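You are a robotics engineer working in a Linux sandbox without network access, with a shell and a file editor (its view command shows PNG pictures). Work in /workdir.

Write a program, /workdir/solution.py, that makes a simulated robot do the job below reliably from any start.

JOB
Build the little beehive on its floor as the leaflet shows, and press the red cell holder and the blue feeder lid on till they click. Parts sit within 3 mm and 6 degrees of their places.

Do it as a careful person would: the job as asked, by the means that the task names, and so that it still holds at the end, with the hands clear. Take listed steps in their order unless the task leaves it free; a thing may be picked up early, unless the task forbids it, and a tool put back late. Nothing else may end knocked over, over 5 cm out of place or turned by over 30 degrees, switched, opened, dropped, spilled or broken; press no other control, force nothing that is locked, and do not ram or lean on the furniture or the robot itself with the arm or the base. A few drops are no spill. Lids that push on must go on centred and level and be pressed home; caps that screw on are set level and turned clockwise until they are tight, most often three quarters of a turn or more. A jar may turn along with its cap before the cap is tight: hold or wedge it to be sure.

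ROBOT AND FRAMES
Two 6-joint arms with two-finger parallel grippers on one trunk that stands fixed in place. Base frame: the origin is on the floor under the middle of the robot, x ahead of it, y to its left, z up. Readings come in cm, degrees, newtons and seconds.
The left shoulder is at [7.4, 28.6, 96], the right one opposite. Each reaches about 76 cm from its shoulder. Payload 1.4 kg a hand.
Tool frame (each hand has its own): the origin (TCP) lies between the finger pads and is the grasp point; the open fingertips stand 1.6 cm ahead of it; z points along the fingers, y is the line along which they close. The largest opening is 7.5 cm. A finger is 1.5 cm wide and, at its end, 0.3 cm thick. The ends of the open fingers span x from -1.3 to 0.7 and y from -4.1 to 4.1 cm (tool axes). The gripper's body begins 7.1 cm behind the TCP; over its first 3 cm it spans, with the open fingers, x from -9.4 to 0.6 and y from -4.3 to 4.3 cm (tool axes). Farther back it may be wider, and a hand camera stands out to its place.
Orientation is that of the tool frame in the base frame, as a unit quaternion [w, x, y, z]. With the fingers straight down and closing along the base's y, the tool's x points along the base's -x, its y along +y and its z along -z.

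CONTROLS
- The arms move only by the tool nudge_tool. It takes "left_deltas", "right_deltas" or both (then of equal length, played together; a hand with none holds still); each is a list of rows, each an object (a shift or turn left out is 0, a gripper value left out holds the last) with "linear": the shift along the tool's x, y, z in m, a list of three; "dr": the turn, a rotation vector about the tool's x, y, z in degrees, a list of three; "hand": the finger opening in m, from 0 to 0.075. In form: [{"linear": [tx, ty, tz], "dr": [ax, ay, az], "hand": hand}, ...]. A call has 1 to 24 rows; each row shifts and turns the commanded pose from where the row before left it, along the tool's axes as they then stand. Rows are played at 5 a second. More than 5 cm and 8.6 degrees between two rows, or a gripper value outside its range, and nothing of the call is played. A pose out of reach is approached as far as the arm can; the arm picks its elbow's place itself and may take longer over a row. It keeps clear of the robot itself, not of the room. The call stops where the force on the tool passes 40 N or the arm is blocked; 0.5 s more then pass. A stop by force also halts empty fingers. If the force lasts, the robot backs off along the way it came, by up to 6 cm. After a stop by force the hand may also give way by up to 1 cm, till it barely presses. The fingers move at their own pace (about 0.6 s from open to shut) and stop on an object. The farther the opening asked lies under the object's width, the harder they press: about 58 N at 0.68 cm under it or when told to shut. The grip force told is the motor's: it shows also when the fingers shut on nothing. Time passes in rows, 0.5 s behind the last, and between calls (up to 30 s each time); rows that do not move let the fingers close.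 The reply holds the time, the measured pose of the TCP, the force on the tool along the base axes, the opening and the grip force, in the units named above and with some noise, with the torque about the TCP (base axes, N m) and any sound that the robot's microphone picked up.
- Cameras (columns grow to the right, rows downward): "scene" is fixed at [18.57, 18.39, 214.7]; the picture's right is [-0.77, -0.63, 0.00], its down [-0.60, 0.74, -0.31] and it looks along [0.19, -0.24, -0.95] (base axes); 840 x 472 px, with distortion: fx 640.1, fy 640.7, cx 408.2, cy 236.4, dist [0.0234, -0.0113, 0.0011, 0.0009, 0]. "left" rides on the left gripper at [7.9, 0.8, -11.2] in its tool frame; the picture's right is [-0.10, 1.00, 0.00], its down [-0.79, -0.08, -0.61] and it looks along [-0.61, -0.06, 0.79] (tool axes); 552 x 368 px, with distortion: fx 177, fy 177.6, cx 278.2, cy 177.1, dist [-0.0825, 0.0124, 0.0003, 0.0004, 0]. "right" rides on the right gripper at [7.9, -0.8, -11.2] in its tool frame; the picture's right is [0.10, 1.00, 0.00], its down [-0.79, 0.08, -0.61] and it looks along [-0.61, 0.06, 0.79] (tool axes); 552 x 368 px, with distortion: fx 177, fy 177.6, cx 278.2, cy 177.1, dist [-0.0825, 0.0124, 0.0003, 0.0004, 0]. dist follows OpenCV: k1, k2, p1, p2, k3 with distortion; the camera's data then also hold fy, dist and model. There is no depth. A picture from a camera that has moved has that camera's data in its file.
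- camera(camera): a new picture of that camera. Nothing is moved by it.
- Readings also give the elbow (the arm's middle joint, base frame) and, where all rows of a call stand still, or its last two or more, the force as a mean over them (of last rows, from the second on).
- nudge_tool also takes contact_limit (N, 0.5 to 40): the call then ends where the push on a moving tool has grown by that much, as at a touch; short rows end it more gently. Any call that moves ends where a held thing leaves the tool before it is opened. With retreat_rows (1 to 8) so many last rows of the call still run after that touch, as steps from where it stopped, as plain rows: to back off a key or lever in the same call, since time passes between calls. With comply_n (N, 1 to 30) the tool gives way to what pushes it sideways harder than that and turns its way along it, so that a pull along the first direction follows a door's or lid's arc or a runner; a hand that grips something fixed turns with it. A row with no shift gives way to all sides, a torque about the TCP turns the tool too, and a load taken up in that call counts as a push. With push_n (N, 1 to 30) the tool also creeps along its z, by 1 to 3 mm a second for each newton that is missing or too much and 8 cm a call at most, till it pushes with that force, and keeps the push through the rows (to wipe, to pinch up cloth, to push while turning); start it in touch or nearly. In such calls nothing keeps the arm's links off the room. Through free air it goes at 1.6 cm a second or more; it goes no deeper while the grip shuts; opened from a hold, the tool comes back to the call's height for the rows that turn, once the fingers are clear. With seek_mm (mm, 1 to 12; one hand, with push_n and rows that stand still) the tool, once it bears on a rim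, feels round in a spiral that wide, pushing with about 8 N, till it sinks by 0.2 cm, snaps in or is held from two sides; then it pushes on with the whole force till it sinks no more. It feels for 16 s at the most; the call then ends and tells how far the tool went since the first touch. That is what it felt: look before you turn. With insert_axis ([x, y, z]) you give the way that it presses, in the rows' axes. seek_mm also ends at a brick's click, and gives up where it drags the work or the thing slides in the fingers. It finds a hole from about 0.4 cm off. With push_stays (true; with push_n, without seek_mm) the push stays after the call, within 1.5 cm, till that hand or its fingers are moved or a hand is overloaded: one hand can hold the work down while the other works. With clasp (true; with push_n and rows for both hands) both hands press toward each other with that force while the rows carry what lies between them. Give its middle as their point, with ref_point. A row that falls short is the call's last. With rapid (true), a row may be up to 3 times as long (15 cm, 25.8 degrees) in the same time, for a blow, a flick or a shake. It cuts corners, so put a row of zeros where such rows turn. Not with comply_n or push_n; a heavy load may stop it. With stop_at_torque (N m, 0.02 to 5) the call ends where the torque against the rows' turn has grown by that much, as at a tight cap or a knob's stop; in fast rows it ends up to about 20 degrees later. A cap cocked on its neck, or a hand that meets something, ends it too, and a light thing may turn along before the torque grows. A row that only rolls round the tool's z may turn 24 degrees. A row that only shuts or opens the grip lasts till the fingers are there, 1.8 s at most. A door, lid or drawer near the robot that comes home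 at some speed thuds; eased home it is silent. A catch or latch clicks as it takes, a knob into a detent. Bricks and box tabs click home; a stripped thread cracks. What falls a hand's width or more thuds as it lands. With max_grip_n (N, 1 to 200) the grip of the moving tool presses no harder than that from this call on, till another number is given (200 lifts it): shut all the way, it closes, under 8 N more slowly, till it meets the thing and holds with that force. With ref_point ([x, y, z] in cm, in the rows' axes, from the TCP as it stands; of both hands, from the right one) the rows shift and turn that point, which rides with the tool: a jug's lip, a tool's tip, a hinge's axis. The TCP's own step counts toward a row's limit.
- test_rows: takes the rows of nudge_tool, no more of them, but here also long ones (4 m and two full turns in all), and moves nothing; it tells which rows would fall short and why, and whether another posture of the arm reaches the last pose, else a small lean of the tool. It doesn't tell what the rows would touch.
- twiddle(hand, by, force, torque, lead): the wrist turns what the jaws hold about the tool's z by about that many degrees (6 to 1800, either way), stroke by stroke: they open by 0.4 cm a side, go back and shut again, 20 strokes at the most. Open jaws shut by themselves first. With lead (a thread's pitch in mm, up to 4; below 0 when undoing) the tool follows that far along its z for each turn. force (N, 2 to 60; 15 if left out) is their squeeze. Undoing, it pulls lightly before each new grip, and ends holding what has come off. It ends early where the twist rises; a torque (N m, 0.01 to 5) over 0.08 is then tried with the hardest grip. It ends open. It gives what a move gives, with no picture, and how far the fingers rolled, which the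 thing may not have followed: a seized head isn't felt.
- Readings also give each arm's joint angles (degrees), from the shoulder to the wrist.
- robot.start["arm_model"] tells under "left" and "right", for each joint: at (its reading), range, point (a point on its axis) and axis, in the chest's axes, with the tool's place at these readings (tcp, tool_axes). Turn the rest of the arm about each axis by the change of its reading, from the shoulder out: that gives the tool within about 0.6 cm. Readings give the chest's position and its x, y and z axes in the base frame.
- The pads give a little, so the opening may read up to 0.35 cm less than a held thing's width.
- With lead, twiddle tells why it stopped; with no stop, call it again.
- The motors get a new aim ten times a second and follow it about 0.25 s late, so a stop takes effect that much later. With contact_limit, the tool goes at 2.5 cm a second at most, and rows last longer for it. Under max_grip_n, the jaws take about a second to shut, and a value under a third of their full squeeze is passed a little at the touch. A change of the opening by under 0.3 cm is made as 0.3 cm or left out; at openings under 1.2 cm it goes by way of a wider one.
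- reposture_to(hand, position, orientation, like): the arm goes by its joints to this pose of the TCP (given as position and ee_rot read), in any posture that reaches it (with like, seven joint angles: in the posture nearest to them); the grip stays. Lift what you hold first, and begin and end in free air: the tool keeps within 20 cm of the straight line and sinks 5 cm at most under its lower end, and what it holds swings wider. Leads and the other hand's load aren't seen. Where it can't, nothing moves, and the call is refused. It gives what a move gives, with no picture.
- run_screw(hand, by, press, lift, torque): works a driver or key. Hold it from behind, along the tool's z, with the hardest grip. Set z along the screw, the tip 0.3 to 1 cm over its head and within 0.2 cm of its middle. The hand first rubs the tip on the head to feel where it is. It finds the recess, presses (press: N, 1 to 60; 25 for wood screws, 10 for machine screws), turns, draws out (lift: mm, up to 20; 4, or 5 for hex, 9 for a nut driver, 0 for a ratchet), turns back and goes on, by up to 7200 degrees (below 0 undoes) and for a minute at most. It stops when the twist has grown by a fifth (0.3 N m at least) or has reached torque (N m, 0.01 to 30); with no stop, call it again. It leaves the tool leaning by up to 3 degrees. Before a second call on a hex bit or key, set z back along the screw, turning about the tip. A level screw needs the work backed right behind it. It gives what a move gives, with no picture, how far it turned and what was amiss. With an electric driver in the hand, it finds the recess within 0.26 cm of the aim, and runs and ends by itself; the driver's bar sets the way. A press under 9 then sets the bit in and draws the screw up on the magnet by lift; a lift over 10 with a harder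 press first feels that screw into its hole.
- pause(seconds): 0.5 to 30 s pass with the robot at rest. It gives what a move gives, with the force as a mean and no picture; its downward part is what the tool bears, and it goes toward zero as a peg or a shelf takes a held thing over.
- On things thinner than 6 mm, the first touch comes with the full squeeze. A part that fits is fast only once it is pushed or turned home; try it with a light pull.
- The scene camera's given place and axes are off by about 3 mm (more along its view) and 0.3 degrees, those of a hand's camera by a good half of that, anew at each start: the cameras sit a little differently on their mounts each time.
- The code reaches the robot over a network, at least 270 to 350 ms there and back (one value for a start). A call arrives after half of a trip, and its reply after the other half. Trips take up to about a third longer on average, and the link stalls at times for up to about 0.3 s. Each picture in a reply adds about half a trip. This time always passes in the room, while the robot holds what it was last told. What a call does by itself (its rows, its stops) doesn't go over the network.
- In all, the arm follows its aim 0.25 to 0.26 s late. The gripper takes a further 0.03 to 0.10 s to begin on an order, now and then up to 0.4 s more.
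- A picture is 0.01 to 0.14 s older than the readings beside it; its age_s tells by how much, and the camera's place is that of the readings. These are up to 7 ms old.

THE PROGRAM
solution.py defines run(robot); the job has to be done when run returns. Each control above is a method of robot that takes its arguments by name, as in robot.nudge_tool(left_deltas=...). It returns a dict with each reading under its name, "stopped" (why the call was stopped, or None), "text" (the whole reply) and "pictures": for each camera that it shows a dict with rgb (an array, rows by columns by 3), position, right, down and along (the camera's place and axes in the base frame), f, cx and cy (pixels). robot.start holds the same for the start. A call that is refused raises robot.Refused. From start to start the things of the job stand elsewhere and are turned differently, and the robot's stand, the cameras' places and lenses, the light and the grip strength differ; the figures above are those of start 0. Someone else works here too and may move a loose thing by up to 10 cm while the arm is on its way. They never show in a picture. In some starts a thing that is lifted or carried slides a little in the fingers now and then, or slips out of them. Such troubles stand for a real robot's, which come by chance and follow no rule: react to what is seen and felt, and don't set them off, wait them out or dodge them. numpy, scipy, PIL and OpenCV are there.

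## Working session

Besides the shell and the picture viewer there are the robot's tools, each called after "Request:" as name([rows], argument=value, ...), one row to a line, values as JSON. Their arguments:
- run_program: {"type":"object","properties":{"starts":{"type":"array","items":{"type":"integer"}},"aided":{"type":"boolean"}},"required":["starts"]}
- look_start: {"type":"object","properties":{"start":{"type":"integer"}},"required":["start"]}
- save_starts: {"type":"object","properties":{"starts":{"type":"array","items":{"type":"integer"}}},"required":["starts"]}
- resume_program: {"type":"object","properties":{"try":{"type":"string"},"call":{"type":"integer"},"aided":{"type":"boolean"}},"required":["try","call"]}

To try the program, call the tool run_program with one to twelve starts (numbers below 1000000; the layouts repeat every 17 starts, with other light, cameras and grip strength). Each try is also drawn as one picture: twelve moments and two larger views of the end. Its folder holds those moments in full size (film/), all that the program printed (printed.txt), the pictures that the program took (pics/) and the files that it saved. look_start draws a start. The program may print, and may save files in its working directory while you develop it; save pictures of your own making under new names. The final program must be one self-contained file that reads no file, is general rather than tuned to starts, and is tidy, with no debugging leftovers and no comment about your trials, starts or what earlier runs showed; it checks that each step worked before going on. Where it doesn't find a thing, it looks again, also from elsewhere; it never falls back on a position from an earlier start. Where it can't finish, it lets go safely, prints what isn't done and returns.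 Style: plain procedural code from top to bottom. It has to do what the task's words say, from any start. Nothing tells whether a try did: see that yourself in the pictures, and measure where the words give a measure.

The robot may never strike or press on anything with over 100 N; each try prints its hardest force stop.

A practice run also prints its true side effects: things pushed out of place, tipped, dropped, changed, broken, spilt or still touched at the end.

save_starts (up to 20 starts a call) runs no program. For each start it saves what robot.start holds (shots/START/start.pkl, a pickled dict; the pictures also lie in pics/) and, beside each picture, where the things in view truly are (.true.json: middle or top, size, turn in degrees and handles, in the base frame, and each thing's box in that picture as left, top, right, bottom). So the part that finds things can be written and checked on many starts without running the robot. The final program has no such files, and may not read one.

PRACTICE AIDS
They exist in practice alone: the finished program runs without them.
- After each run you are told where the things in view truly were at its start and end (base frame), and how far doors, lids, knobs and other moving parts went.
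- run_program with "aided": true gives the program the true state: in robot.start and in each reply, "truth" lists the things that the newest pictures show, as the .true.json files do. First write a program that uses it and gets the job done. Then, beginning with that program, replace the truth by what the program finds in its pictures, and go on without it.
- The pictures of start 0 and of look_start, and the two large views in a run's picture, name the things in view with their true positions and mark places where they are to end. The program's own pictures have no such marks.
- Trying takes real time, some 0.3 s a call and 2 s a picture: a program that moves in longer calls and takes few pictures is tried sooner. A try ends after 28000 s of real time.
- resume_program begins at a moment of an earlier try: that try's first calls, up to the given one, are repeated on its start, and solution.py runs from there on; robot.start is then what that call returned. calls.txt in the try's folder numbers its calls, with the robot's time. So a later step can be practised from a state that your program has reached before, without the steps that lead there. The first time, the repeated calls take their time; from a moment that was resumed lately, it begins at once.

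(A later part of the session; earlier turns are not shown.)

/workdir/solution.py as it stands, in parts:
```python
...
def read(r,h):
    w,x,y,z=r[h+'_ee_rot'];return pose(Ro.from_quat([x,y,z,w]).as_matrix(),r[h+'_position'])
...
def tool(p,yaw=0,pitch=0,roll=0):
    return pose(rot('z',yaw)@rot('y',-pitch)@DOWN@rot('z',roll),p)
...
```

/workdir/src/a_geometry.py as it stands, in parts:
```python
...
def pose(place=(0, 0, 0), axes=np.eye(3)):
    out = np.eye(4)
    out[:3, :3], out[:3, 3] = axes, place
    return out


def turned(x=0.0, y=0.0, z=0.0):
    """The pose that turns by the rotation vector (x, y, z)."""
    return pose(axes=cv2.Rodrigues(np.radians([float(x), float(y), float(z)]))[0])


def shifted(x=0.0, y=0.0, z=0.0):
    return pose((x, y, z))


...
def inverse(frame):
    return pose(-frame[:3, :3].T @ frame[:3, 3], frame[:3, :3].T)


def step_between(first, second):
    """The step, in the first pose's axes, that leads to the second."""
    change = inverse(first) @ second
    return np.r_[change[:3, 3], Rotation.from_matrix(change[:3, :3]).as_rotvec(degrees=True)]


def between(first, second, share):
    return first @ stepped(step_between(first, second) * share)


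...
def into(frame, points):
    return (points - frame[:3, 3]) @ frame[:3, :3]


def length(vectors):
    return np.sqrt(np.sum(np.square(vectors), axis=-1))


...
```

View /workdir/v/s.png

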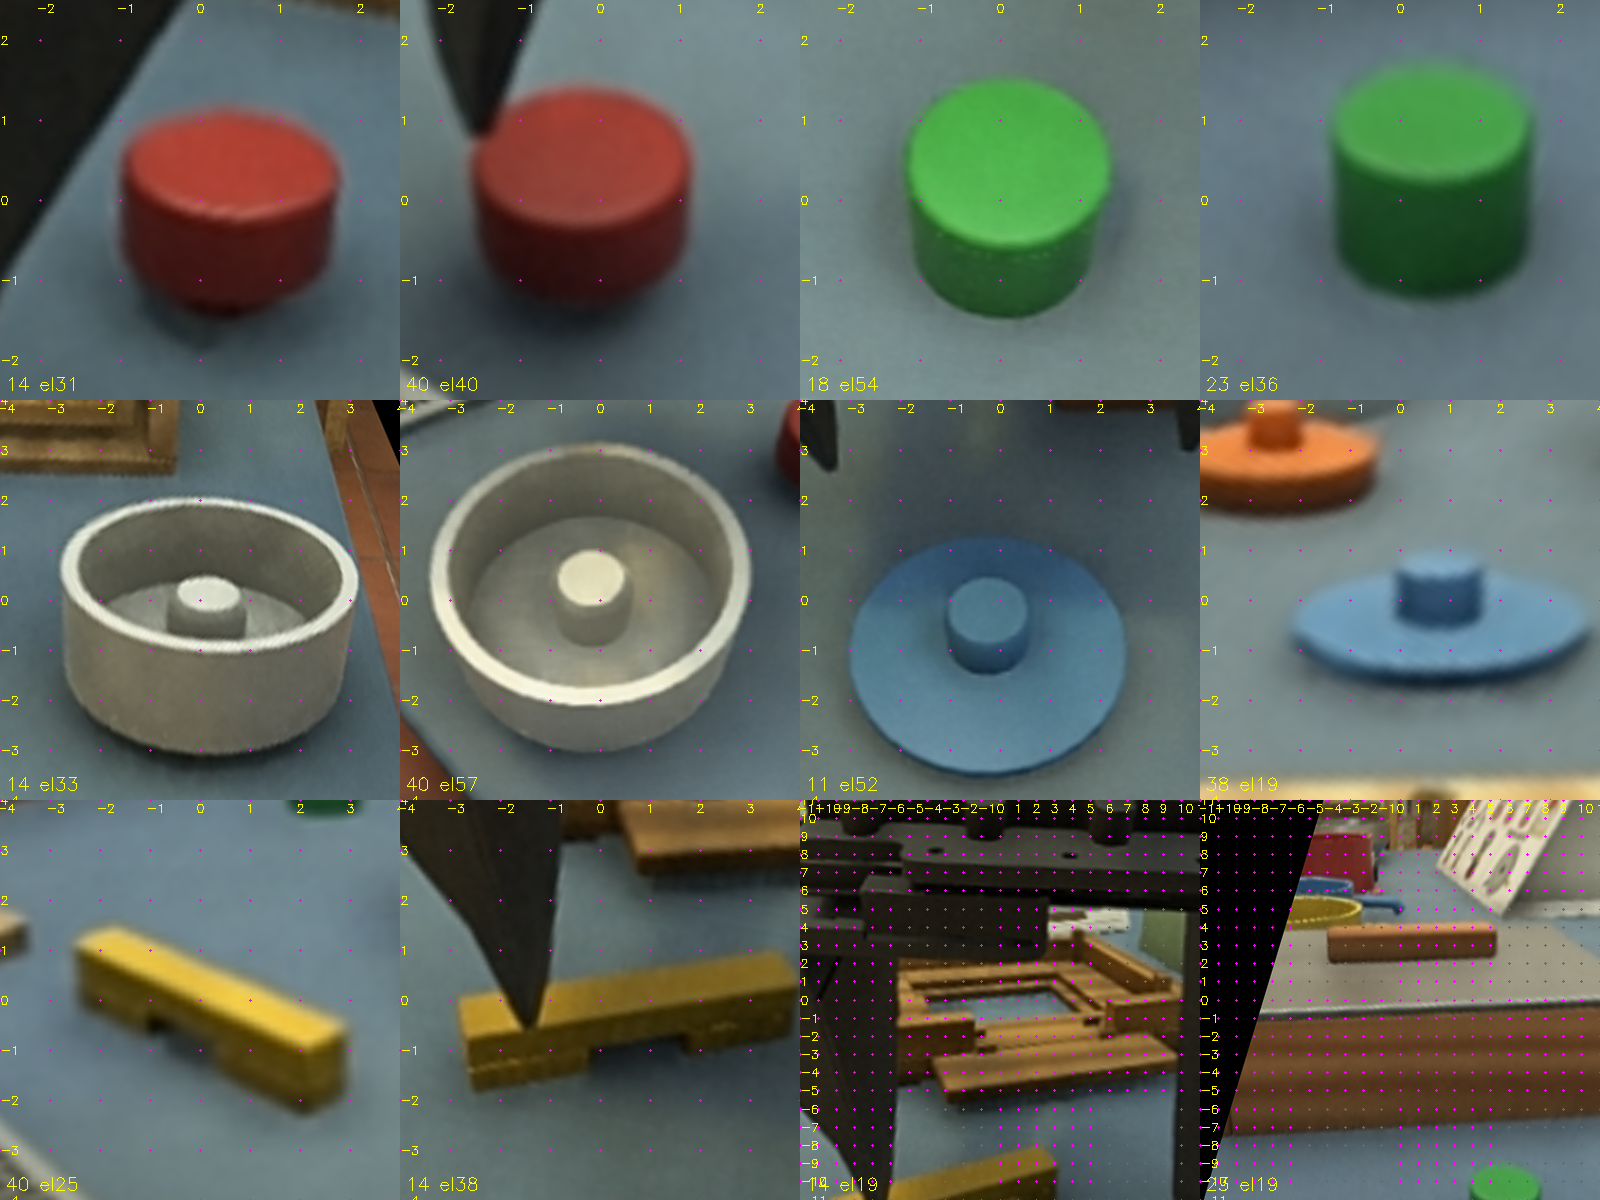

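```bash
cd /workdir && cat > src/c_arm.py <<'E'


# --------------------------------------------------------------------------------------------------------------- arms
# Joint angles are counted here as: swing, shoulder, elbow, wrist pitch, wrist yaw, roll; the same way on both arms.

HANDS = ("left", "right")
ARM_FOOT = {"left": np.array([6.0, 30.0, 96.0]), "right": np.array([6.0, -30.0, 96.0])}
LINKS = np.array([[0, 0, 0], [2, 0, 0], [0, 0, 26.4], [-6, 0, 24.5], [0, 0, 7.4], [0, 0, 0], [4.4, 0, 16.63]])
JOINT_AXES = np.eye(3)[[2, 1, 1, 1, 0, 2]]
JOINT_LOW = np.array([-140.0, -88.0, 14.0, -88.0, -88.0, -118.0])
JOINT_HIGH = np.array([140.0, 118.0, 175.0, 88.0, 88.0, 118.0])


def joint_frames(hand, joints):
    """The frames of the six joints and, last, of the tool."""
    frames = [pose(ARM_FOOT[hand])]
    for link, axis, angle in zip(LINKS, JOINT_AXES, joints):
        frames.append(frames[-1] @ shifted(*link) @ turned(*axis * angle))
    return frames[1:] + [frames[-1] @ shifted(*LINKS[6])]


def tool_at(hand, joints):
    return joint_frames(hand, joints)[6]


def joints_for(hand, tools):
    """The joint angles for one tool pose or a stack of them; out of reach, the elbow's angle falls under its range."""
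    axes = tools[..., :3, :3]
    wrist = tools[..., :3, 3] - axes @ LINKS[6] - ARM_FOOT[hand]
    swing = np.arctan2(wrist[..., 1], wrist[..., 0])
    cos, sin = np.cos(swing)[..., None], np.sin(swing)[..., None]
    outward, sideways = cos * axes[..., 0, :] + sin * axes[..., 1, :], cos * axes[..., 1, :] - sin * axes[..., 0, :]
    pitch = np.arctan2(outward[..., 2], axes[..., 2, 2]) % (2 * np.pi)
    out = length(wrist[..., :2]) - LINKS[1, 0] - LINKS[4, 2] * np.sin(pitch)
    up = wrist[..., 2] - LINKS[4, 2] * np.cos(pitch)
    upper, fore = length(LINKS[2:4])
    cos_bend = (out ** 2 + up ** 2 - upper ** 2 - fore ** 2) / (2 * upper * fore)
    bend = np.arccos(np.clip(cos_bend, -1, 1)) - np.maximum(cos_bend - 1, 0)
    shoulder = np.arctan2(out, up) - np.arctan2(fore * np.sin(bend), upper + fore * np.cos(bend))
    elbow = bend - np.arctan2(LINKS[3, 0], LINKS[3, 2])
    yaw, roll = np.arcsin(np.clip(-sideways[..., 2], -1, 1)), np.arctan2(sideways[..., 0], sideways[..., 1])
    return np.degrees(np.stack([swing, shoulder, elbow, pitch - shoulder - elbow, yaw, roll], axis=-1))


def jacobian(hand, joints):
    """The tool's shift and turn, in the base's axes, for a degree of each joint."""
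    frames = joint_frames(hand, joints)
    axes = np.array([frame[:3, :3] @ axis for frame, axis in zip(frames, JOINT_AXES)])
    levers = frames[6][:3, 3] - np.array([frame[:3, 3] for frame in frames[:6]])
    return np.vstack([np.radians(np.cross(axes, levers)).T, axes.T])


def read_tool(reply, hand):
    return pose(reply[hand + "_position"], Rotation.from_quat(np.roll(reply[hand + "_ee_rot"], -1)).as_matrix())


def read_joints(reply, hand):
    """The joint angles, from their own coarse readings and the finer reading of the tool's position."""
    side = 1 if hand == "right" else -1
    joints = (np.delete(reply[hand + "_joint angles"], 2) - [0, 0, 0, 0, 90, 0]) * [side, 1, 1, 1, side, side]
    chest = pose(reply["chest position"], np.transpose(reply["chest axes"])) @ shifted(z=-ARM_FOOT[hand][2])
    missing = into(chest, np.array(reply[hand + "_position"])) - tool_at(hand, joints)[:3, 3]
    rates = jacobian(hand, joints)[:3]
    return joints + rates.T @ np.linalg.solve(rates @ rates.T + 0.03 * np.eye(3), missing)


def row_between(first, second):
    step = step_between(first, second)
    return {"linear": (step[:3] / 100).tolist(), "dr": step[3:].tolist()}


def tool_pose(place, heading=0.0, pitch=0.0, roll=0.0):
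    """The tool with its fingers down, then pitched toward the heading and rolled about the fingers."""
    return shifted(*place) @ turned(z=heading) @ turned(y=180 - pitch) @ turned(z=roll)
E
cat > dev/e4.py <<'E'
import pickle
np.set_printoptions(precision=2,suppress=True,linewidth=150)
def run(robot):
    C={h:read_tool(robot.start,h) for h in HANDS};log=[];fr=[]
    def go(h,B,hand=None,pause=True):
        q0,q1=joints_for(h,C[h]),joints_for(h,B)
        if (q1<JOINT_LOW).any() or (q1>JOINT_HIGH).any(): print('no ik',h,B[:3,3],q1);return
        s=step_between(C[h],B);n=int(max(1,np.ceil(max(length(s[:3])/3,length(s[3:])/6))))
        P=[between(C[h],B,i/n) for i in range(n+1)];rows=[row_between(a,b) for a,b in zip(P,P[1:])]
        if hand is not None: rows[0]['hand']=hand/100;rows+=[{},{},{}]
        while rows:
            r=robot.nudge_tool(**{h+'_deltas':rows[:24]});rows=rows[24:]
            if r['stopped']: print(r['stopped'])
        C[h]=B
        fr.append((h,q1,read_joints(r,h),r[h+'_contact_force'],r['t']))
        return r
    def shot(h,name=''):
        r=robot.pause(seconds=0.5);p=robot.camera(camera=h);log.append((name,h,r,p))
    go('left',tool_pose([30,35,100]))
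    for k,B in enumerate([tool_pose([51,-5,84],25,12),tool_pose([46,-8,88],-35,5)]):
        go('right',B);q0=joints_for('right',B)
        amp=np.array([1,-1,1,1,1.5,2.5])
        for i,a in enumerate(list(np.arange(0,2.01,.2))+list(np.arange(1.8,-2.01,-.2))+list(np.arange(-1.8,1.01,.2))):
            go('right',tool_at('right',q0+a*amp))
            if i%5==0: shot('right','sweep')
    go('right',tool_pose([45,-20,100],10,10))
    for o in (7.5,4,1.5,0):
        go('right',C['right'],o);shot('right','open');go('left',C['left'],o);shot('left','open')
    go('right',tool_pose([42,-12,100],0,0),7.5)
    go('left',tool_pose([40,18,108],-80,10),0);shot('left','grip')
    go('left',tool_pose([42,8,116],-80,10),0);shot('left','grip')
    go('right',tool_pose([42,-12,100],80,0),7.5);shot('left','grip')
    go('left',tool_pose([40,18,108],-80,10),0);shot('left','grip')
    go('right',tool_pose([42,-14,100],-80,0),7.5);shot('left','grip');shot('scene')
    pickle.dump(log,open('log.pkl','wb'));pickle.dump(fr,open('fr.pkl','wb'))
E
cat src/a_geometry.py src/c_arm.py dev/e4.py > solution.py; python3 - <<'E'
exec(open('/workdir/solution.py').read())
for s in (0,3,8):
  st=pickle.load(open(f'/workdir/shots/{s}/start.pkl','rb'))
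  for h in HANDS:
    q=read_joints(st,h);print(q,joints_for(h,read_tool(st,h))-q,step_between(tool_at(h,q),read_tool(st,h)))
for h,B in [('left',tool_pose([40,18,108],-80,10)),('left',tool_pose([42,8,116],-80,10)),('right',tool_pose([42,-12,100],80,0)),('right',tool_pose([42,-14,100],-80,0)),('right',tool_pose([46,-8,88],-35,5)),('right',tool_pose([51,-5,84],25,12))]: print(joints_for(h,B))
E
```

```text
[-43.61  15.25  91.12  73.07   0.52 -42.91] [-0.03  0.09 -0.07  0.06 -0.01 -0.05] [ 0.01 -0.01  0.02 -0.07  0.05 -0.02]
[-46.72   2.8  106.16  70.46   0.12 -46.11] [-0.09 -0.01  0.06 -0.03 -0.05 -0.13] [ 0.03 -0.01  0.02 -0.04 -0.03 -0.04]
[-42.31  12.6   89.94  76.95   0.51 -41.71] [-0.02 -0.01  0.02 -0.04 -0.08 -0.06] [-0.02 -0.    0.01 -0.03 -0.08 -0.03]
[25.78  7.13 88.28 84.75 -0.49 25.19] [ 0.01 -0.01  0.02 -0.02  0.03  0.03] [-0.   -0.    0.01  0.03 -0.02  0.02]
[29.08  5.41 95.68 78.87 -0.39 28.5 ] [-0.05  0.04 -0.03  0.06 -0.02  0.08] [ 0.   -0.01  0.    0.02  0.07  0.13]
[-37.75   5.93 103.25  71.22   0.27 -37.  ] [-0.06  0.06 -0.05  0.1  -0.01 -0.11] [ 0.03 -0.01  0.   -0.08  0.09 -0.06]
[-21.4   28.83  42.9  103.03   8.52  58.21]
[-32.87  61.82 -26.53 137.87   7.31  46.69]
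[ 31.28  40.24  45.33  94.44  -0.   -48.72]
[17.61 26.38 67.38 86.24  0.   97.61]
[25.6  47.68 59.34 70.52  4.35 60.51]
[28.99 63.22 39.34 65.46  0.83  3.9 ]
```

Request:
run_program(starts=[3], aided=true)

```text
start 3: the program ran to its end; ended at 189 s after 173 calls; force stops 0; side effects: none; picture: runs/006_start3/film.png
truly, at the start (base frame, cm): hive floor middle [49.0, -6.6, 75.9], turned -100.0 degrees; floor grille middle [27.0, 2.4, 74.8], turned 169.0 degrees; entrance block middle [37.0, 2.1, 74.8], turned -94.0 degrees; brood box middle [50.5, -31.7, 78.9], turned 74.0 degrees; comb frame middle [31.7, -20.5, 79.0], turned -85.0 degrees; comb frame middle [32.0, -23.9, 79.0], turned -85.0 degrees; comb frame middle [32.6, -30.7, 79.0], turned -85.0 degrees; comb frame middle [32.9, -34.0, 79.0], turned -85.0 degrees; dummy board middle [32.3, -27.3, 79.0], turned -85.0 degrees; crown board middle [31.6, 17.7, 75.2], turned -92.0 degrees; feeder dish middle [24.4, -8.9, 75.5], turned -137.0 degrees; feeder cup middle [51.7, 10.5, 74.9], turned -137.0 degrees; hive roof middle [50.4, 25.4, 77.9], turned -1.0 degrees; queen cell holder middle [32.1, -9.6, 75.0], turned 164.0 degrees; feeder lid middle [32.4, 35.4, 74.9], turned 58.0 degrees; frame stand middle [32.3, -27.3, 78.1], turned -85.0 degrees
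truly, at the end (base frame, cm): hive floor middle [49.0, -6.6, 75.9], turned -100.0 degrees; floor grille middle [27.0, 2.4, 74.8], turned 169.0 degrees; entrance block middle [37.0, 2.1, 74.8], turned -94.0 degrees; brood box middle [50.5, -31.7, 78.9], turned 74.0 degrees; comb frame middle [31.7, -20.5, 79.0], turned -85.0 degrees; comb frame middle [32.0, -23.9, 79.0], turned -85.0 degrees; comb frame middle [32.6, -30.7, 79.0], turned -85.0 degrees; comb frame middle [32.9, -34.0, 79.0], turned -85.0 degrees; dummy board middle [32.3, -27.3, 79.0], turned -85.0 degrees; crown board middle [31.6, 17.7, 75.2], turned -92.0 degrees; feeder dish middle [24.4, -8.9, 75.5], turned -137.0 degrees; feeder cup middle [51.7, 10.5, 74.9], turned -137.0 degrees; hive roof middle [50.4, 25.4, 77.9], turned -1.0 degrees; queen cell holder middle [32.1, -9.6, 75.0], turned 164.0 degrees; feeder lid middle [32.4, 35.4, 74.9], turned 58.0 degrees; frame stand middle [32.3, -27.3, 78.1], turned -85.0 degrees
no ik right [ 42. -12. 100.] [24.02 45.73 35.66 98.61  0.   24.02]
no ik left [ 40.  18. 108.] [-21.4   28.83  42.9  103.03   8.52  58.21]
no ik left [ 42.   8. 116.] [-32.87  61.82 -26.53 137.87   7.31  46.69]
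no ik right [ 42. -12. 100.] [ 31.28  40.24  45.33  94.44  -0.   -48.72]
no ik left [ 40.  18. 108.] [-21.4   28.83  42.9  103.03   8.52  58.21]
```

```bash
cd /workdir; python3 - <<'E'
import pickle,numpy as np,glob
np.set_printoptions(precision=2,suppress=True,linewidth=150)
fr=pickle.load(open(glob.glob('runs/006*/fr.pkl')[0],'rb'))
q0=fr[1][1]
for h,c,q,f,t in fr[1:48]: print(t,round(c[0]-q0[0],1),q-q0,c-q,f)
print(len(pickle.load(open(glob.glob('runs/006*/log.pkl')[0],'rb'))))
E
```

```text
5.7 0.0 [-0.57 -1.36  1.26 -0.73 -0.44  0.8 ] [ 0.57  1.36 -1.26  0.73  0.44 -0.8 ] [-5.0, -3.0, -0.6]
6.8 0.0 [-0.52 -1.31  0.87 -0.45 -0.42  0.29] [ 0.52  1.31 -0.87  0.45  0.42 -0.29] [-5.3, -3.7, -0.2]
9.6 0.2 [-0.25 -1.35  0.98 -0.51 -0.34  0.3 ] [ 0.45  1.15 -0.78  0.71  0.64  0.2 ] [-2.5, -1.6, -0.1]
10.7 0.4 [ 0.04 -1.33  0.79 -0.02 -0.04  0.4 ] [ 0.36  0.93 -0.39  0.42  0.64  0.6 ] [-3.2, -2.1, -0.7]
11.7 0.6 [ 0.19 -1.38  0.88 -0.07  0.28  0.6 ] [ 0.41  0.78 -0.28  0.67  0.62  0.9 ] [0.1, -0.6, 1.1]
12.8 0.8 [ 0.53 -1.28  0.65  0.69  0.77  1.4 ] [0.27 0.48 0.15 0.11 0.43 0.6 ] [-4.8, -2.8, 0.0]
13.9 1.0 [ 0.61 -1.33  0.7   1.01  0.87  1.6 ] [ 0.39  0.33  0.3  -0.01  0.63  0.9 ] [-3.7, -1.8, -0.9]
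16.8 1.2 [ 0.71 -1.3   0.47  1.43  1.07  1.9 ] [ 0.49  0.1   0.73 -0.23  0.73  1.1 ] [-4.0, -2.0, -1.2]
17.8 1.4 [ 0.92 -1.29  0.44  1.87  1.37  2.6 ] [ 0.48 -0.11  0.96 -0.47  0.73  0.9 ] [-4.9, -3.9, -0.2]
18.8 1.6 [ 1.21 -1.44  1.26  1.66  1.67  3.1 ] [ 0.39 -0.16  0.34 -0.06  0.73  0.9 ] [3.5, 1.0, 1.0]
19.8 1.8 [ 1.49 -1.41  1.18  1.76  2.08  3.9 ] [ 0.31 -0.39  0.62  0.04  0.62  0.6 ] [-0.6, -0.5, -0.5]
20.9 2.0 [ 1.52 -1.53  1.37  1.66  2.17  4.  ] [ 0.48 -0.47  0.63  0.34  0.83  1.  ] [3.6, 2.6, 0.8]
23.7 1.8 [ 1.54 -1.45  1.26  1.76  2.16  4.  ] [ 0.26 -0.35  0.54  0.04  0.54  0.5 ] [-0.7, -0.6, -0.2]
24.7 1.6 [ 1.4  -1.4   1.17  1.84  2.07  4.  ] [ 0.2  -0.2   0.43 -0.24  0.33  0.  ] [-2.2, -1.6, -0.4]
25.8 1.4 [ 1.39 -1.35  1.06  1.86  2.08  3.9 ] [ 0.01 -0.05  0.34 -0.46  0.02 -0.4 ] [-5.3, -2.8, -1.6]
26.8 1.2 [ 1.28 -1.42  1.18  1.76  1.98  3.69] [-0.08  0.22  0.02 -0.56 -0.18 -0.69] [-0.5, -0.6, 0.4]
27.8 1.0 [ 1.2  -1.34  1.05  1.84  1.97  3.3 ] [-0.2   0.34 -0.05 -0.84 -0.47 -0.8 ] [-3.4, -1.9, -1.5]
30.7 0.8 [ 1.2  -1.36  1.05  1.16  1.68  2.7 ] [-0.4   0.56 -0.25 -0.36 -0.48 -0.7 ] [-1.2, -0.5, 0.3]
31.7 0.6 [ 0.94 -1.24  0.75  1.24  1.26  2.3 ] [-0.34  0.64 -0.15 -0.64 -0.36 -0.8 ] [-5.9, -2.1, -0.4]
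33.0 0.4 [ 0.81 -1.25  0.6   0.51  1.07  1.5 ] [-0.41  0.85 -0.2  -0.11 -0.47 -0.5 ] [-2.3, -1.7, 0.0]
34.2 0.2 [ 0.69 -1.24  0.55  0.54  0.88  1.3 ] [-0.49  1.04 -0.35 -0.34 -0.58 -0.8 ] [-3.3, -1.4, 0.1]
35.3 0.0 [ 0.37 -1.03  0.06  0.45  0.69  0.89] [-0.37  1.03 -0.06 -0.45 -0.69 -0.89] [-1.6, -1.6, 0.9]
38.1 -0.2 [ 0.04 -1.02  0.07  0.35  0.06  0.  ] [-0.24  1.22 -0.27 -0.55 -0.36 -0.5 ] [-3.0, -1.3, 0.7]
39.1 -0.4 [ 0.03 -0.93 -0.03 -0.03  0.07 -0.  ] [-0.43  1.33 -0.37 -0.37 -0.67 -1.  ] [-4.9, -2.1, -0.6]
40.2 -0.6 [-0.23 -0.97  0.05 -0.44 -0.22 -0.71] [-0.37  1.57 -0.65 -0.16 -0.68 -0.79] [-1.5, -0.1, 0.7]
41.2 -0.8 [-0.46 -0.55 -0.33 -0.33 -0.84 -1.4 ] [-0.34  1.35 -0.47 -0.47 -0.36 -0.6 ] [-6.2, -2.7, -0.8]
42.2 -1.0 [-0.63  0.41 -1.73 -0.26 -1.02 -1.81] [-0.37  0.59  0.73 -0.74 -0.48 -0.69] [-6.1, -3.0, -0.6]
45.0 -1.2 [-0.84  0.26 -1.52 -0.72 -1.21 -2.11] [-0.36  0.94  0.32 -0.48 -0.59 -0.89] [1.6, 1.5, 1.3]
46.1 -1.4 [-1.08  1.03 -2.64 -0.53 -1.63 -2.9 ] [-0.32  0.37  1.24 -0.87 -0.47 -0.6 ] [-6.6, -2.8, -1.7]
47.1 -1.6 [-1.18  0.86 -1.83 -1.34 -1.73 -3.2 ] [-0.42  0.74  0.23 -0.26 -0.67 -0.8 ] [1.0, 1.0, 0.9]
48.1 -1.8 [-1.62  1.01 -2.04 -1.27 -2.42 -4.  ] [-0.18  0.79  0.24 -0.53 -0.28 -0.5 ] [-4.0, -1.8, 0.5]
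49.2 -2.0 [-1.77  1.01 -2.05 -1.3  -2.63 -4.2 ] [-0.23  0.99  0.05 -0.7  -0.37 -0.8 ] [-3.5, -1.3, -0.4]
52.0 -1.8 [-1.77  0.96 -1.95 -1.46 -2.64 -4.2 ] [-0.03  0.84  0.15 -0.34 -0.06 -0.3 ] [-0.4, -0.6, 1.1]
53.1 -1.6 [-1.69  0.96 -1.93 -1.43 -2.63 -4.2 ] [ 0.09  0.64  0.33 -0.17  0.23  0.2 ] [0.7, -0.3, 0.2]
54.1 -1.4 [-1.49  0.99 -2.02 -1.35 -2.53 -4.  ] [ 0.09  0.41  0.62 -0.05  0.43  0.5 ] [-3.3, -2.0, -0.3]
55.2 -1.2 [-1.49  0.86 -1.64 -1.44 -2.53 -4.  ] [0.29 0.34 0.44 0.24 0.73 1.  ] [2.9, 0.8, 1.3]
56.4 -1.0 [-1.29  0.85 -0.84 -1.44 -2.13 -3.2 ] [ 0.29  0.15 -0.16  0.44  0.63  0.7 ] [0.5, 0.2, 0.4]
59.2 -0.8 [-1.24  1.05 -2.03 -0.32 -1.91 -2.71] [ 0.44 -0.25  1.23 -0.48  0.71  0.71] [-5.0, -3.5, -1.1]
60.2 -0.6 [-1.11  0.96 -2.05 -0.16 -1.72 -2.4 ] [ 0.51 -0.36  1.45 -0.44  0.82  0.9 ] [-1.7, -1.7, -0.7]
61.3 -0.4 [-0.8   0.95 -2.04  0.16 -1.52 -2.  ] [ 0.4  -0.55  1.64 -0.56  0.92  1.  ] [-1.9, -1.5, -0.7]
62.4 -0.2 [-0.48  0.86 -1.84  0.05 -0.73 -1.3 ] [ 0.28 -0.66  1.64 -0.25  0.43  0.8 ] [2.3, 1.0, 0.7]
63.6 0.0 [-0.29  0.89 -1.32  0.16 -0.43 -0.5 ] [ 0.29 -0.89  1.32 -0.16  0.43  0.5 ] [-0.1, -0.3, -0.9]
66.5 0.2 [-0.2   0.75 -1.13  0.47 -0.43 -0.5 ] [ 0.4  -0.95  1.33 -0.27  0.73  1.  ] [3.1, 1.7, -0.6]
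67.5 0.4 [ 0.12  0.66 -0.14  0.35 -0.03  0.3 ] [ 0.28 -1.06  0.54  0.05  0.63  0.7 ] [5.1, 2.0, 0.3]
68.5 0.6 [0.22 0.68 0.31 0.51 0.17 0.6 ] [ 0.38 -1.28  0.29  0.09  0.73  0.9 ] [0.3, -0.6, 0.0]
69.5 0.8 [0.37 0.57 0.48 0.47 0.68 1.29] [ 0.43 -1.37  0.32  0.33  0.52  0.71] [6.0, 2.1, 0.3]
70.6 1.0 [0.61 0.48 0.98 0.36 0.87 1.7 ] [ 0.39 -1.48  0.02  0.64  0.63  0.8 ] [7.1, 3.7, 0.4]
34
```

```bash
cd /workdir; cat src/a_geometry.py src/c_arm.py > dev/kin.py; python3 - <<'E'
import pickle,numpy as np,glob,sys
sys.path.insert(0,'dev');from kin import *
np.set_printoptions(precision=2,suppress=True,linewidth=170)
fr=pickle.load(open(glob.glob('runs/006*/fr.pkl')[0],'rb'))
q0=fr[48][1]
for h,c,q,f,t in fr[48:95]: print(t,round(c[0]-q0[0],1),q-q0,c-q,f)
log=pickle.load(open(glob.glob('runs/006*/log.pkl')[0],'rb'))
st=pickle.load(open('shots/3/start.pkl','rb'))
def cp(p): return pose(p['position'],Rotation.from_matrix(np.stack([p['right'],p['down'],p['along']],1)).as_matrix())
M=inverse(read_tool(st,'right'))@cp(st['pictures']['right'])
for n,h,r,p in log[:20]:
    pre=[f for f in fr if f[4]<r['t']][-1]
    print(r['t'],read_joints(r,h)-pre[2],joints_for(h,cp(p['pictures'][h])@inverse(M))-read_joints(r,h),r[h+'_contact_force'],r[h+'_mean force'])
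E
```

```text
75.4 0.0 [ 0.33  1.92 -0.84 -0.12 -0.47 -1.01] [-0.33 -1.92  0.84  0.12  0.47  1.01] [5.0, 3.7, -0.1]
76.5 0.0 [ 0.32  1.76 -0.58 -0.13 -0.47 -0.81] [-0.32 -1.76  0.58  0.13  0.47  0.81] [5.0, 2.7, 1.2]
79.3 0.2 [ 0.35  1.62 -0.51 -0.09 -0.37 -0.51] [-0.15 -1.82  0.71  0.29  0.67  1.01] [5.1, 2.4, 0.7]
80.3 0.4 [ 0.48  1.55 -0.52  0.18 -0.05  0.19] [-0.08 -1.95  0.92  0.22  0.65  0.81] [2.5, 1.3, -0.8]
81.4 0.6 [0.52 1.   0.05 0.18 0.04 0.69] [ 0.08 -1.6   0.55  0.42  0.86  0.81] [5.0, 2.7, 0.0]
82.4 0.8 [0.61 0.94 0.1  0.51 0.34 1.19] [ 0.19 -1.74  0.7   0.29  0.86  0.81] [3.7, 1.8, -0.2]
83.4 1.0 [0.63 0.95 0.07 1.04 0.63 1.48] [ 0.37 -1.95  0.93 -0.04  0.87  1.02] [2.3, 0.3, -0.4]
86.3 1.2 [1.   0.67 0.14 0.99 1.14 1.99] [ 0.2  -1.87  1.06  0.21  0.66  1.01] [4.9, 1.7, 0.9]
87.5 1.4 [1.08 0.64 0.17 1.48 1.45 2.59] [ 0.32 -2.04  1.23 -0.08  0.65  0.91] [5.0, 1.4, 0.3]
88.5 1.6 [1.17 0.14 0.71 1.43 1.46 2.98] [ 0.43 -1.74  0.89  0.17  0.94  1.02] [5.4, 1.6, -0.2]
89.5 1.8 [1.38 0.1  0.76 1.59 1.75 3.39] [ 0.42 -1.9   1.04  0.21  0.95  1.11] [4.3, 2.6, 0.2]
90.6 2.0 [1.72 0.09 0.74 1.88 2.04 3.99] [ 0.28 -2.09  1.26  0.12  0.96  1.01] [4.9, 2.1, 0.1]
93.4 1.8 [ 1.72 -0.29  1.26  1.89  2.04  4.19] [ 0.08 -1.51  0.54 -0.09  0.66  0.31] [2.3, 0.9, -0.4]
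94.4 1.6 [ 1.69 -0.3   1.27  1.8   2.05  4.19] [-0.09 -1.3   0.33 -0.2   0.35 -0.19] [2.6, 1.1, -0.6]
95.5 1.4 [ 1.61 -0.3   1.2   1.84  2.04  4.08] [-0.21 -1.1   0.2  -0.44  0.06 -0.58] [1.9, 0.5, -0.8]
96.5 1.2 [ 1.44 -0.24  1.17  1.77  1.93  3.6 ] [-0.24 -0.96  0.03 -0.57 -0.13 -0.6 ] [-0.2, -0.1, -0.8]
97.5 1.0 [ 1.4  -0.21  1.13  1.76  1.84  3.29] [-0.4  -0.79 -0.13 -0.76 -0.34 -0.79] [-1.2, -0.4, -1.0]
100.3 0.8 [ 1.34 -0.26  1.07  1.28  1.63  2.99] [-0.54 -0.54 -0.27 -0.48 -0.43 -0.99] [-1.1, 1.0, 0.2]
101.4 0.6 [ 1.   -0.22  1.04  1.18  1.24  2.39] [-0.4  -0.38 -0.44 -0.58 -0.34 -0.89] [-2.8, -1.1, -1.2]
102.5 0.4 [ 0.88 -0.22  0.98  1.13  1.15  1.98] [-0.48 -0.18 -0.58 -0.73 -0.55 -0.98] [-2.4, -0.6, -1.1]
103.6 0.2 [ 0.75 -0.16  0.22  1.04  0.67  1.38] [-0.55 -0.04 -0.02 -0.84 -0.37 -0.88] [-1.9, -0.9, -0.2]
104.7 0.0 [ 0.57 -0.16  0.18  0.99  0.56  0.89] [-0.57  0.16 -0.18 -0.99 -0.56 -0.89] [-3.8, -0.9, -1.4]
107.5 -0.2 [ 0.19 -0.14  0.08  0.55  0.15  0.28] [-0.39  0.34 -0.28 -0.75 -0.45 -0.78] [-3.9, -2.0, -0.8]
108.6 -0.4 [ 0.12 -0.09 -0.11  0.53 -0.06 -0.11] [-0.52  0.49 -0.29 -0.93 -0.54 -0.89] [-4.3, -1.8, -1.1]
109.7 -0.6 [-0.18 -0.11 -0.14 -0.   -0.36 -0.71] [-0.42  0.71 -0.46 -0.6  -0.54 -0.79] [-2.4, -0.5, -0.6]
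110.7 -0.8 [-0.42 -0.1  -0.33 -0.19 -0.85 -1.11] [-0.38  0.9  -0.47 -0.61 -0.35 -0.89] [-4.3, -1.3, -0.8]
111.8 -1.0 [-0.54  0.24 -1.23 -0.12 -1.04 -1.81] [-0.46  0.76  0.23 -0.88 -0.46 -0.69] [-4.7, -2.5, -0.4]
114.5 -1.2 [-0.78  0.28 -1.16 -0.72 -1.36 -2.41] [-0.42  0.92 -0.04 -0.48 -0.44 -0.59] [-0.5, 0.3, 1.6]
115.6 -1.4 [-0.89  0.27 -1.16 -0.91 -1.46 -2.61] [-0.51  1.13 -0.24 -0.49 -0.64 -0.89] [-0.4, 0.2, 0.2]
116.6 -1.6 [-1.32  0.49 -1.34 -1.3  -2.15 -3.31] [-0.28  1.11 -0.26 -0.3  -0.25 -0.69] [-3.6, -1.0, 0.5]
117.8 -1.8 [-1.42  0.52 -1.35 -1.33 -2.25 -3.81] [-0.38  1.28 -0.45 -0.47 -0.45 -0.69] [-3.5, -0.9, -0.3]
118.9 -2.0 [-1.59  0.67 -1.42 -1.53 -2.55 -4.21] [-0.41  1.33 -0.58 -0.47 -0.45 -0.79] [-4.1, -2.0, -0.2]
121.7 -1.8 [-1.62  0.8  -1.47 -1.74 -2.55 -4.31] [-0.18  1.   -0.33 -0.06 -0.15 -0.19] [-5.1, -3.0, -0.7]
122.7 -1.6 [-1.52  0.81 -1.42 -1.79 -2.45 -4.31] [-0.08  0.79 -0.18  0.19  0.05  0.31] [-2.2, -0.3, -0.2]
123.8 -1.4 [-1.41  0.81 -1.45 -1.52 -2.45 -4.21] [0.01 0.59 0.05 0.12 0.35 0.71] [-2.2, -1.7, -0.3]
124.8 -1.2 [-1.31  0.8  -1.39 -1.35 -2.35 -3.82] [0.11 0.4  0.19 0.15 0.55 0.82] [-0.3, 0.9, 0.9]
125.8 -1.0 [-1.29  0.77 -1.33 -1.38 -2.26 -3.41] [0.29 0.23 0.33 0.38 0.76 0.91] [0.4, -0.3, 1.1]
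128.8 -0.8 [-1.22  0.73 -0.79 -1.37 -1.85 -2.92] [ 0.42  0.07 -0.01  0.57  0.65  0.92] [1.8, 0.1, -0.1]
129.8 -0.6 [-1.    0.75 -0.83 -1.03 -1.65 -2.51] [ 0.4  -0.15  0.23  0.43  0.75  1.01] [0.5, -1.0, -0.6]
130.9 -0.4 [-0.59  0.7  -0.76 -0.92 -1.06 -1.91] [ 0.19 -0.3   0.36  0.52  0.46  0.91] [2.0, 1.2, 0.3]
131.9 -0.2 [-0.58  0.72 -0.76 -0.35 -0.96 -1.2 ] [ 0.38 -0.52  0.56  0.15  0.66  0.7 ] [0.3, -0.7, -0.6]
133.0 0.0 [-0.32  0.65 -0.43 -0.33 -0.65 -0.71] [ 0.32 -0.65  0.43  0.33  0.65  0.71] [4.1, 2.2, 0.6]
135.9 0.2 [-0.26  0.64 -0.41 -0.3  -0.43 -0.52] [ 0.46 -0.84  0.61  0.5   0.73  1.02] [5.1, 1.5, 0.4]
137.0 0.4 [ 0.02  0.62 -0.04 -0.12 -0.06  0.09] [ 0.38 -1.02  0.44  0.52  0.66  0.91] [3.9, 2.6, -0.1]
138.1 0.6 [ 0.26  0.59 -0.01  0.43  0.16  0.58] [ 0.34 -1.19  0.61  0.17  0.74  0.92] [1.8, 0.6, 0.0]
139.2 0.8 [0.43 0.5  0.67 0.41 0.43 1.09] [ 0.37 -1.3   0.13  0.39  0.77  0.91] [5.5, 2.2, 0.3]
140.3 1.0 [0.68 0.52 0.61 0.93 0.85 1.68] [ 0.32 -1.52  0.39  0.07  0.65  0.82] [1.9, 0.6, 0.1]
8.1 [ 0.01  0.   -0.   -0.01 -0.    0.  ] [ 0.01 -0.16  0.4  -0.22  0.1  -0.02] [-5.9, -2.5, -0.4] [-5.57, -3.05, -0.78]
15.2 [ 0.    0.02 -0.04  0.03 -0.    0.1 ] [ 0.03 -0.21  0.46 -0.27  0.1   0.02] [-3.8, -2.5, 0.0] [-4.35, -2.74, -0.69]
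22.2 [ 0.01  0.    0.02  0.02 -0.    0.  ] [-0.   -0.1   0.29 -0.11  0.06  0.02] [4.4, 1.6, 0.2] [3.61, 1.79, 0.49]
29.1 [-0.01  0.04 -0.07  0.01  0.   -0.  ] [ 0.03 -0.24  0.51 -0.28  0.07 -0.02] [-3.0, -0.7, -0.1] [-3.49, -1.72, -0.51]
36.6 [-0.02 -0.    0.01 -0.09 -0.09 -0.2 ] [ 0.01 -0.14  0.39 -0.25  0.08  0.01] [-1.0, -1.0, 1.3] [-1.3, -0.17, 0.58]
43.5 [-0.07  0.01 -0.01 -0.02 -0.11 -0.1 ] [ 0.02 -0.19  0.42 -0.18  0.1   0.02] [-6.0, -3.5, -0.5] [-6.08, -2.72, -0.43]
50.5 [-0.01  0.05 -0.09  0.05  0.   -0.1 ] [ 0.01 -0.19  0.45 -0.2   0.05  0.05] [-4.9, -1.5, -1.2] [-4.3, -1.75, -0.01]
57.7 [ 0.    0.04 -0.06  0.03  0.   -0.  ] [-0.02 -0.1   0.27 -0.18  0.05  0.02] [-1.5, -2.1, -0.9] [-0.53, -0.72, -0.03]
65.0 [ 0.02 -0.02 -0.    0.41 -0.01  0.  ] [ 0.01 -0.13  0.3  -0.15  0.07 -0.03] [-1.7, -1.6, -0.6] [-2.13, -1.43, -0.53]
71.9 [ 0.1   0.02 -0.02  0.06  0.2   0.2 ] [ 0.02 -0.26  0.56 -0.28  0.04  0.02] [5.8, 2.9, -0.1] [5.86, 2.89, -0.21]
77.8 [-0.01 -0.    0.01  0.02  0.    0.1 ] [ 0.06  0.1  -0.07 -0.01  0.    0.02] [4.9, 1.7, 0.4] [4.71, 2.83, 0.14]
84.7 [ 0.05 -0.04  0.04  0.01  0.12  0.1 ] [ 0.06  0.14 -0.18  0.06 -0.06  0.08] [4.0, 1.8, 0.4] [3.21, 1.12, -0.13]
91.9 [-0.   -0.39  0.54 -0.06  0.    0.19] [ 0.05  0.12 -0.16  0.05 -0.01  0.08] [5.2, 3.1, 0.6] [5.01, 2.37, 0.08]
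98.8 [ 0.   -0.01 -0.04  0.01  0.   -0.1 ] [ 0.06  0.11 -0.19  0.05  0.    0.1 ] [-1.3, 0.2, -1.7] [-0.96, -0.35, -1.09]
106.0 [-0.   -0.   -0.02 -0.02 -0.   -0.1 ] [ 0.03  0.13 -0.2   0.09 -0.03  0.06] [-2.5, -1.1, -0.6] [-3.19, -1.42, -0.71]
113.1 [-0.06  0.07 -0.02 -0.01 -0.12 -0.2 ] [ 0.08  0.05 -0.01 -0.02 -0.01  0.05] [-5.1, -2.2, 0.9] [-5.33, -2.08, -0.67]
120.2 [-0.02  0.01  0.02 -0.12  0.   -0.11] [-0.    0.03 -0.04 -0.02 -0.03 -0.01] [-3.0, -0.8, -0.1] [-3.77, -1.29, -0.04]
127.1 [ 0.09  0.01  0.   -0.    0.21  0.2 ] [ 0.04  0.06 -0.13  0.06 -0.03  0.12] [0.9, -0.7, 0.8] [0.68, -0.12, 0.6]
134.3 [ 0.   -0.    0.01  0.01 -0.   -0.  ] [ 0.08  0.13 -0.21  0.12  0.01  0.06] [2.8, 0.9, 0.2] [3.43, 1.46, 0.55]
141.6 [ 0.03 -0.04  0.05 -0.03 -0.02  0.21] [ 0.07  0.11 -0.18  0.09 -0.    0.1 ] [3.6, 0.9, -1.2] [3.77, 1.38, -0.34]
```

```bash
cd /workdir; python3 - <<'E'
import pickle,numpy as np,glob,cv2
log=pickle.load(open(glob.glob('runs/006*/log.pkl')[0],'rb'))
ims=[]
for i in (20,26,21,27):
    n,h,r,p=log[i];print(h,r[h+'_opening'])
    im=p['pictures'][h]['rgb'][130:368,120:440,::-1].astype(np.float32)/255
    im=(cv2.resize(im,None,fx=2.5,fy=2.5,interpolation=cv2.INTER_CUBIC).clip(0,1)**.6*255).astype(np.uint8)
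    ims.append(im)
cv2.imwrite('v/s1.png',np.vstack([np.hstack(ims[:2]),np.hstack(ims[2:])]))
n,h,r,p=log[33];im=p['pictures'][h]['rgb'][0:300,100:500,::-1].astype(np.float32)/255
cv2.imwrite('v/s2.png',(cv2.resize(im,None,fx=2.5,fy=2.5,interpolation=cv2.INTER_CUBIC).clip(0,1)**.7*255).astype(np.uint8))
E
```

```text
right 7.51
right 0.0
left 7.51
left 0.0
```

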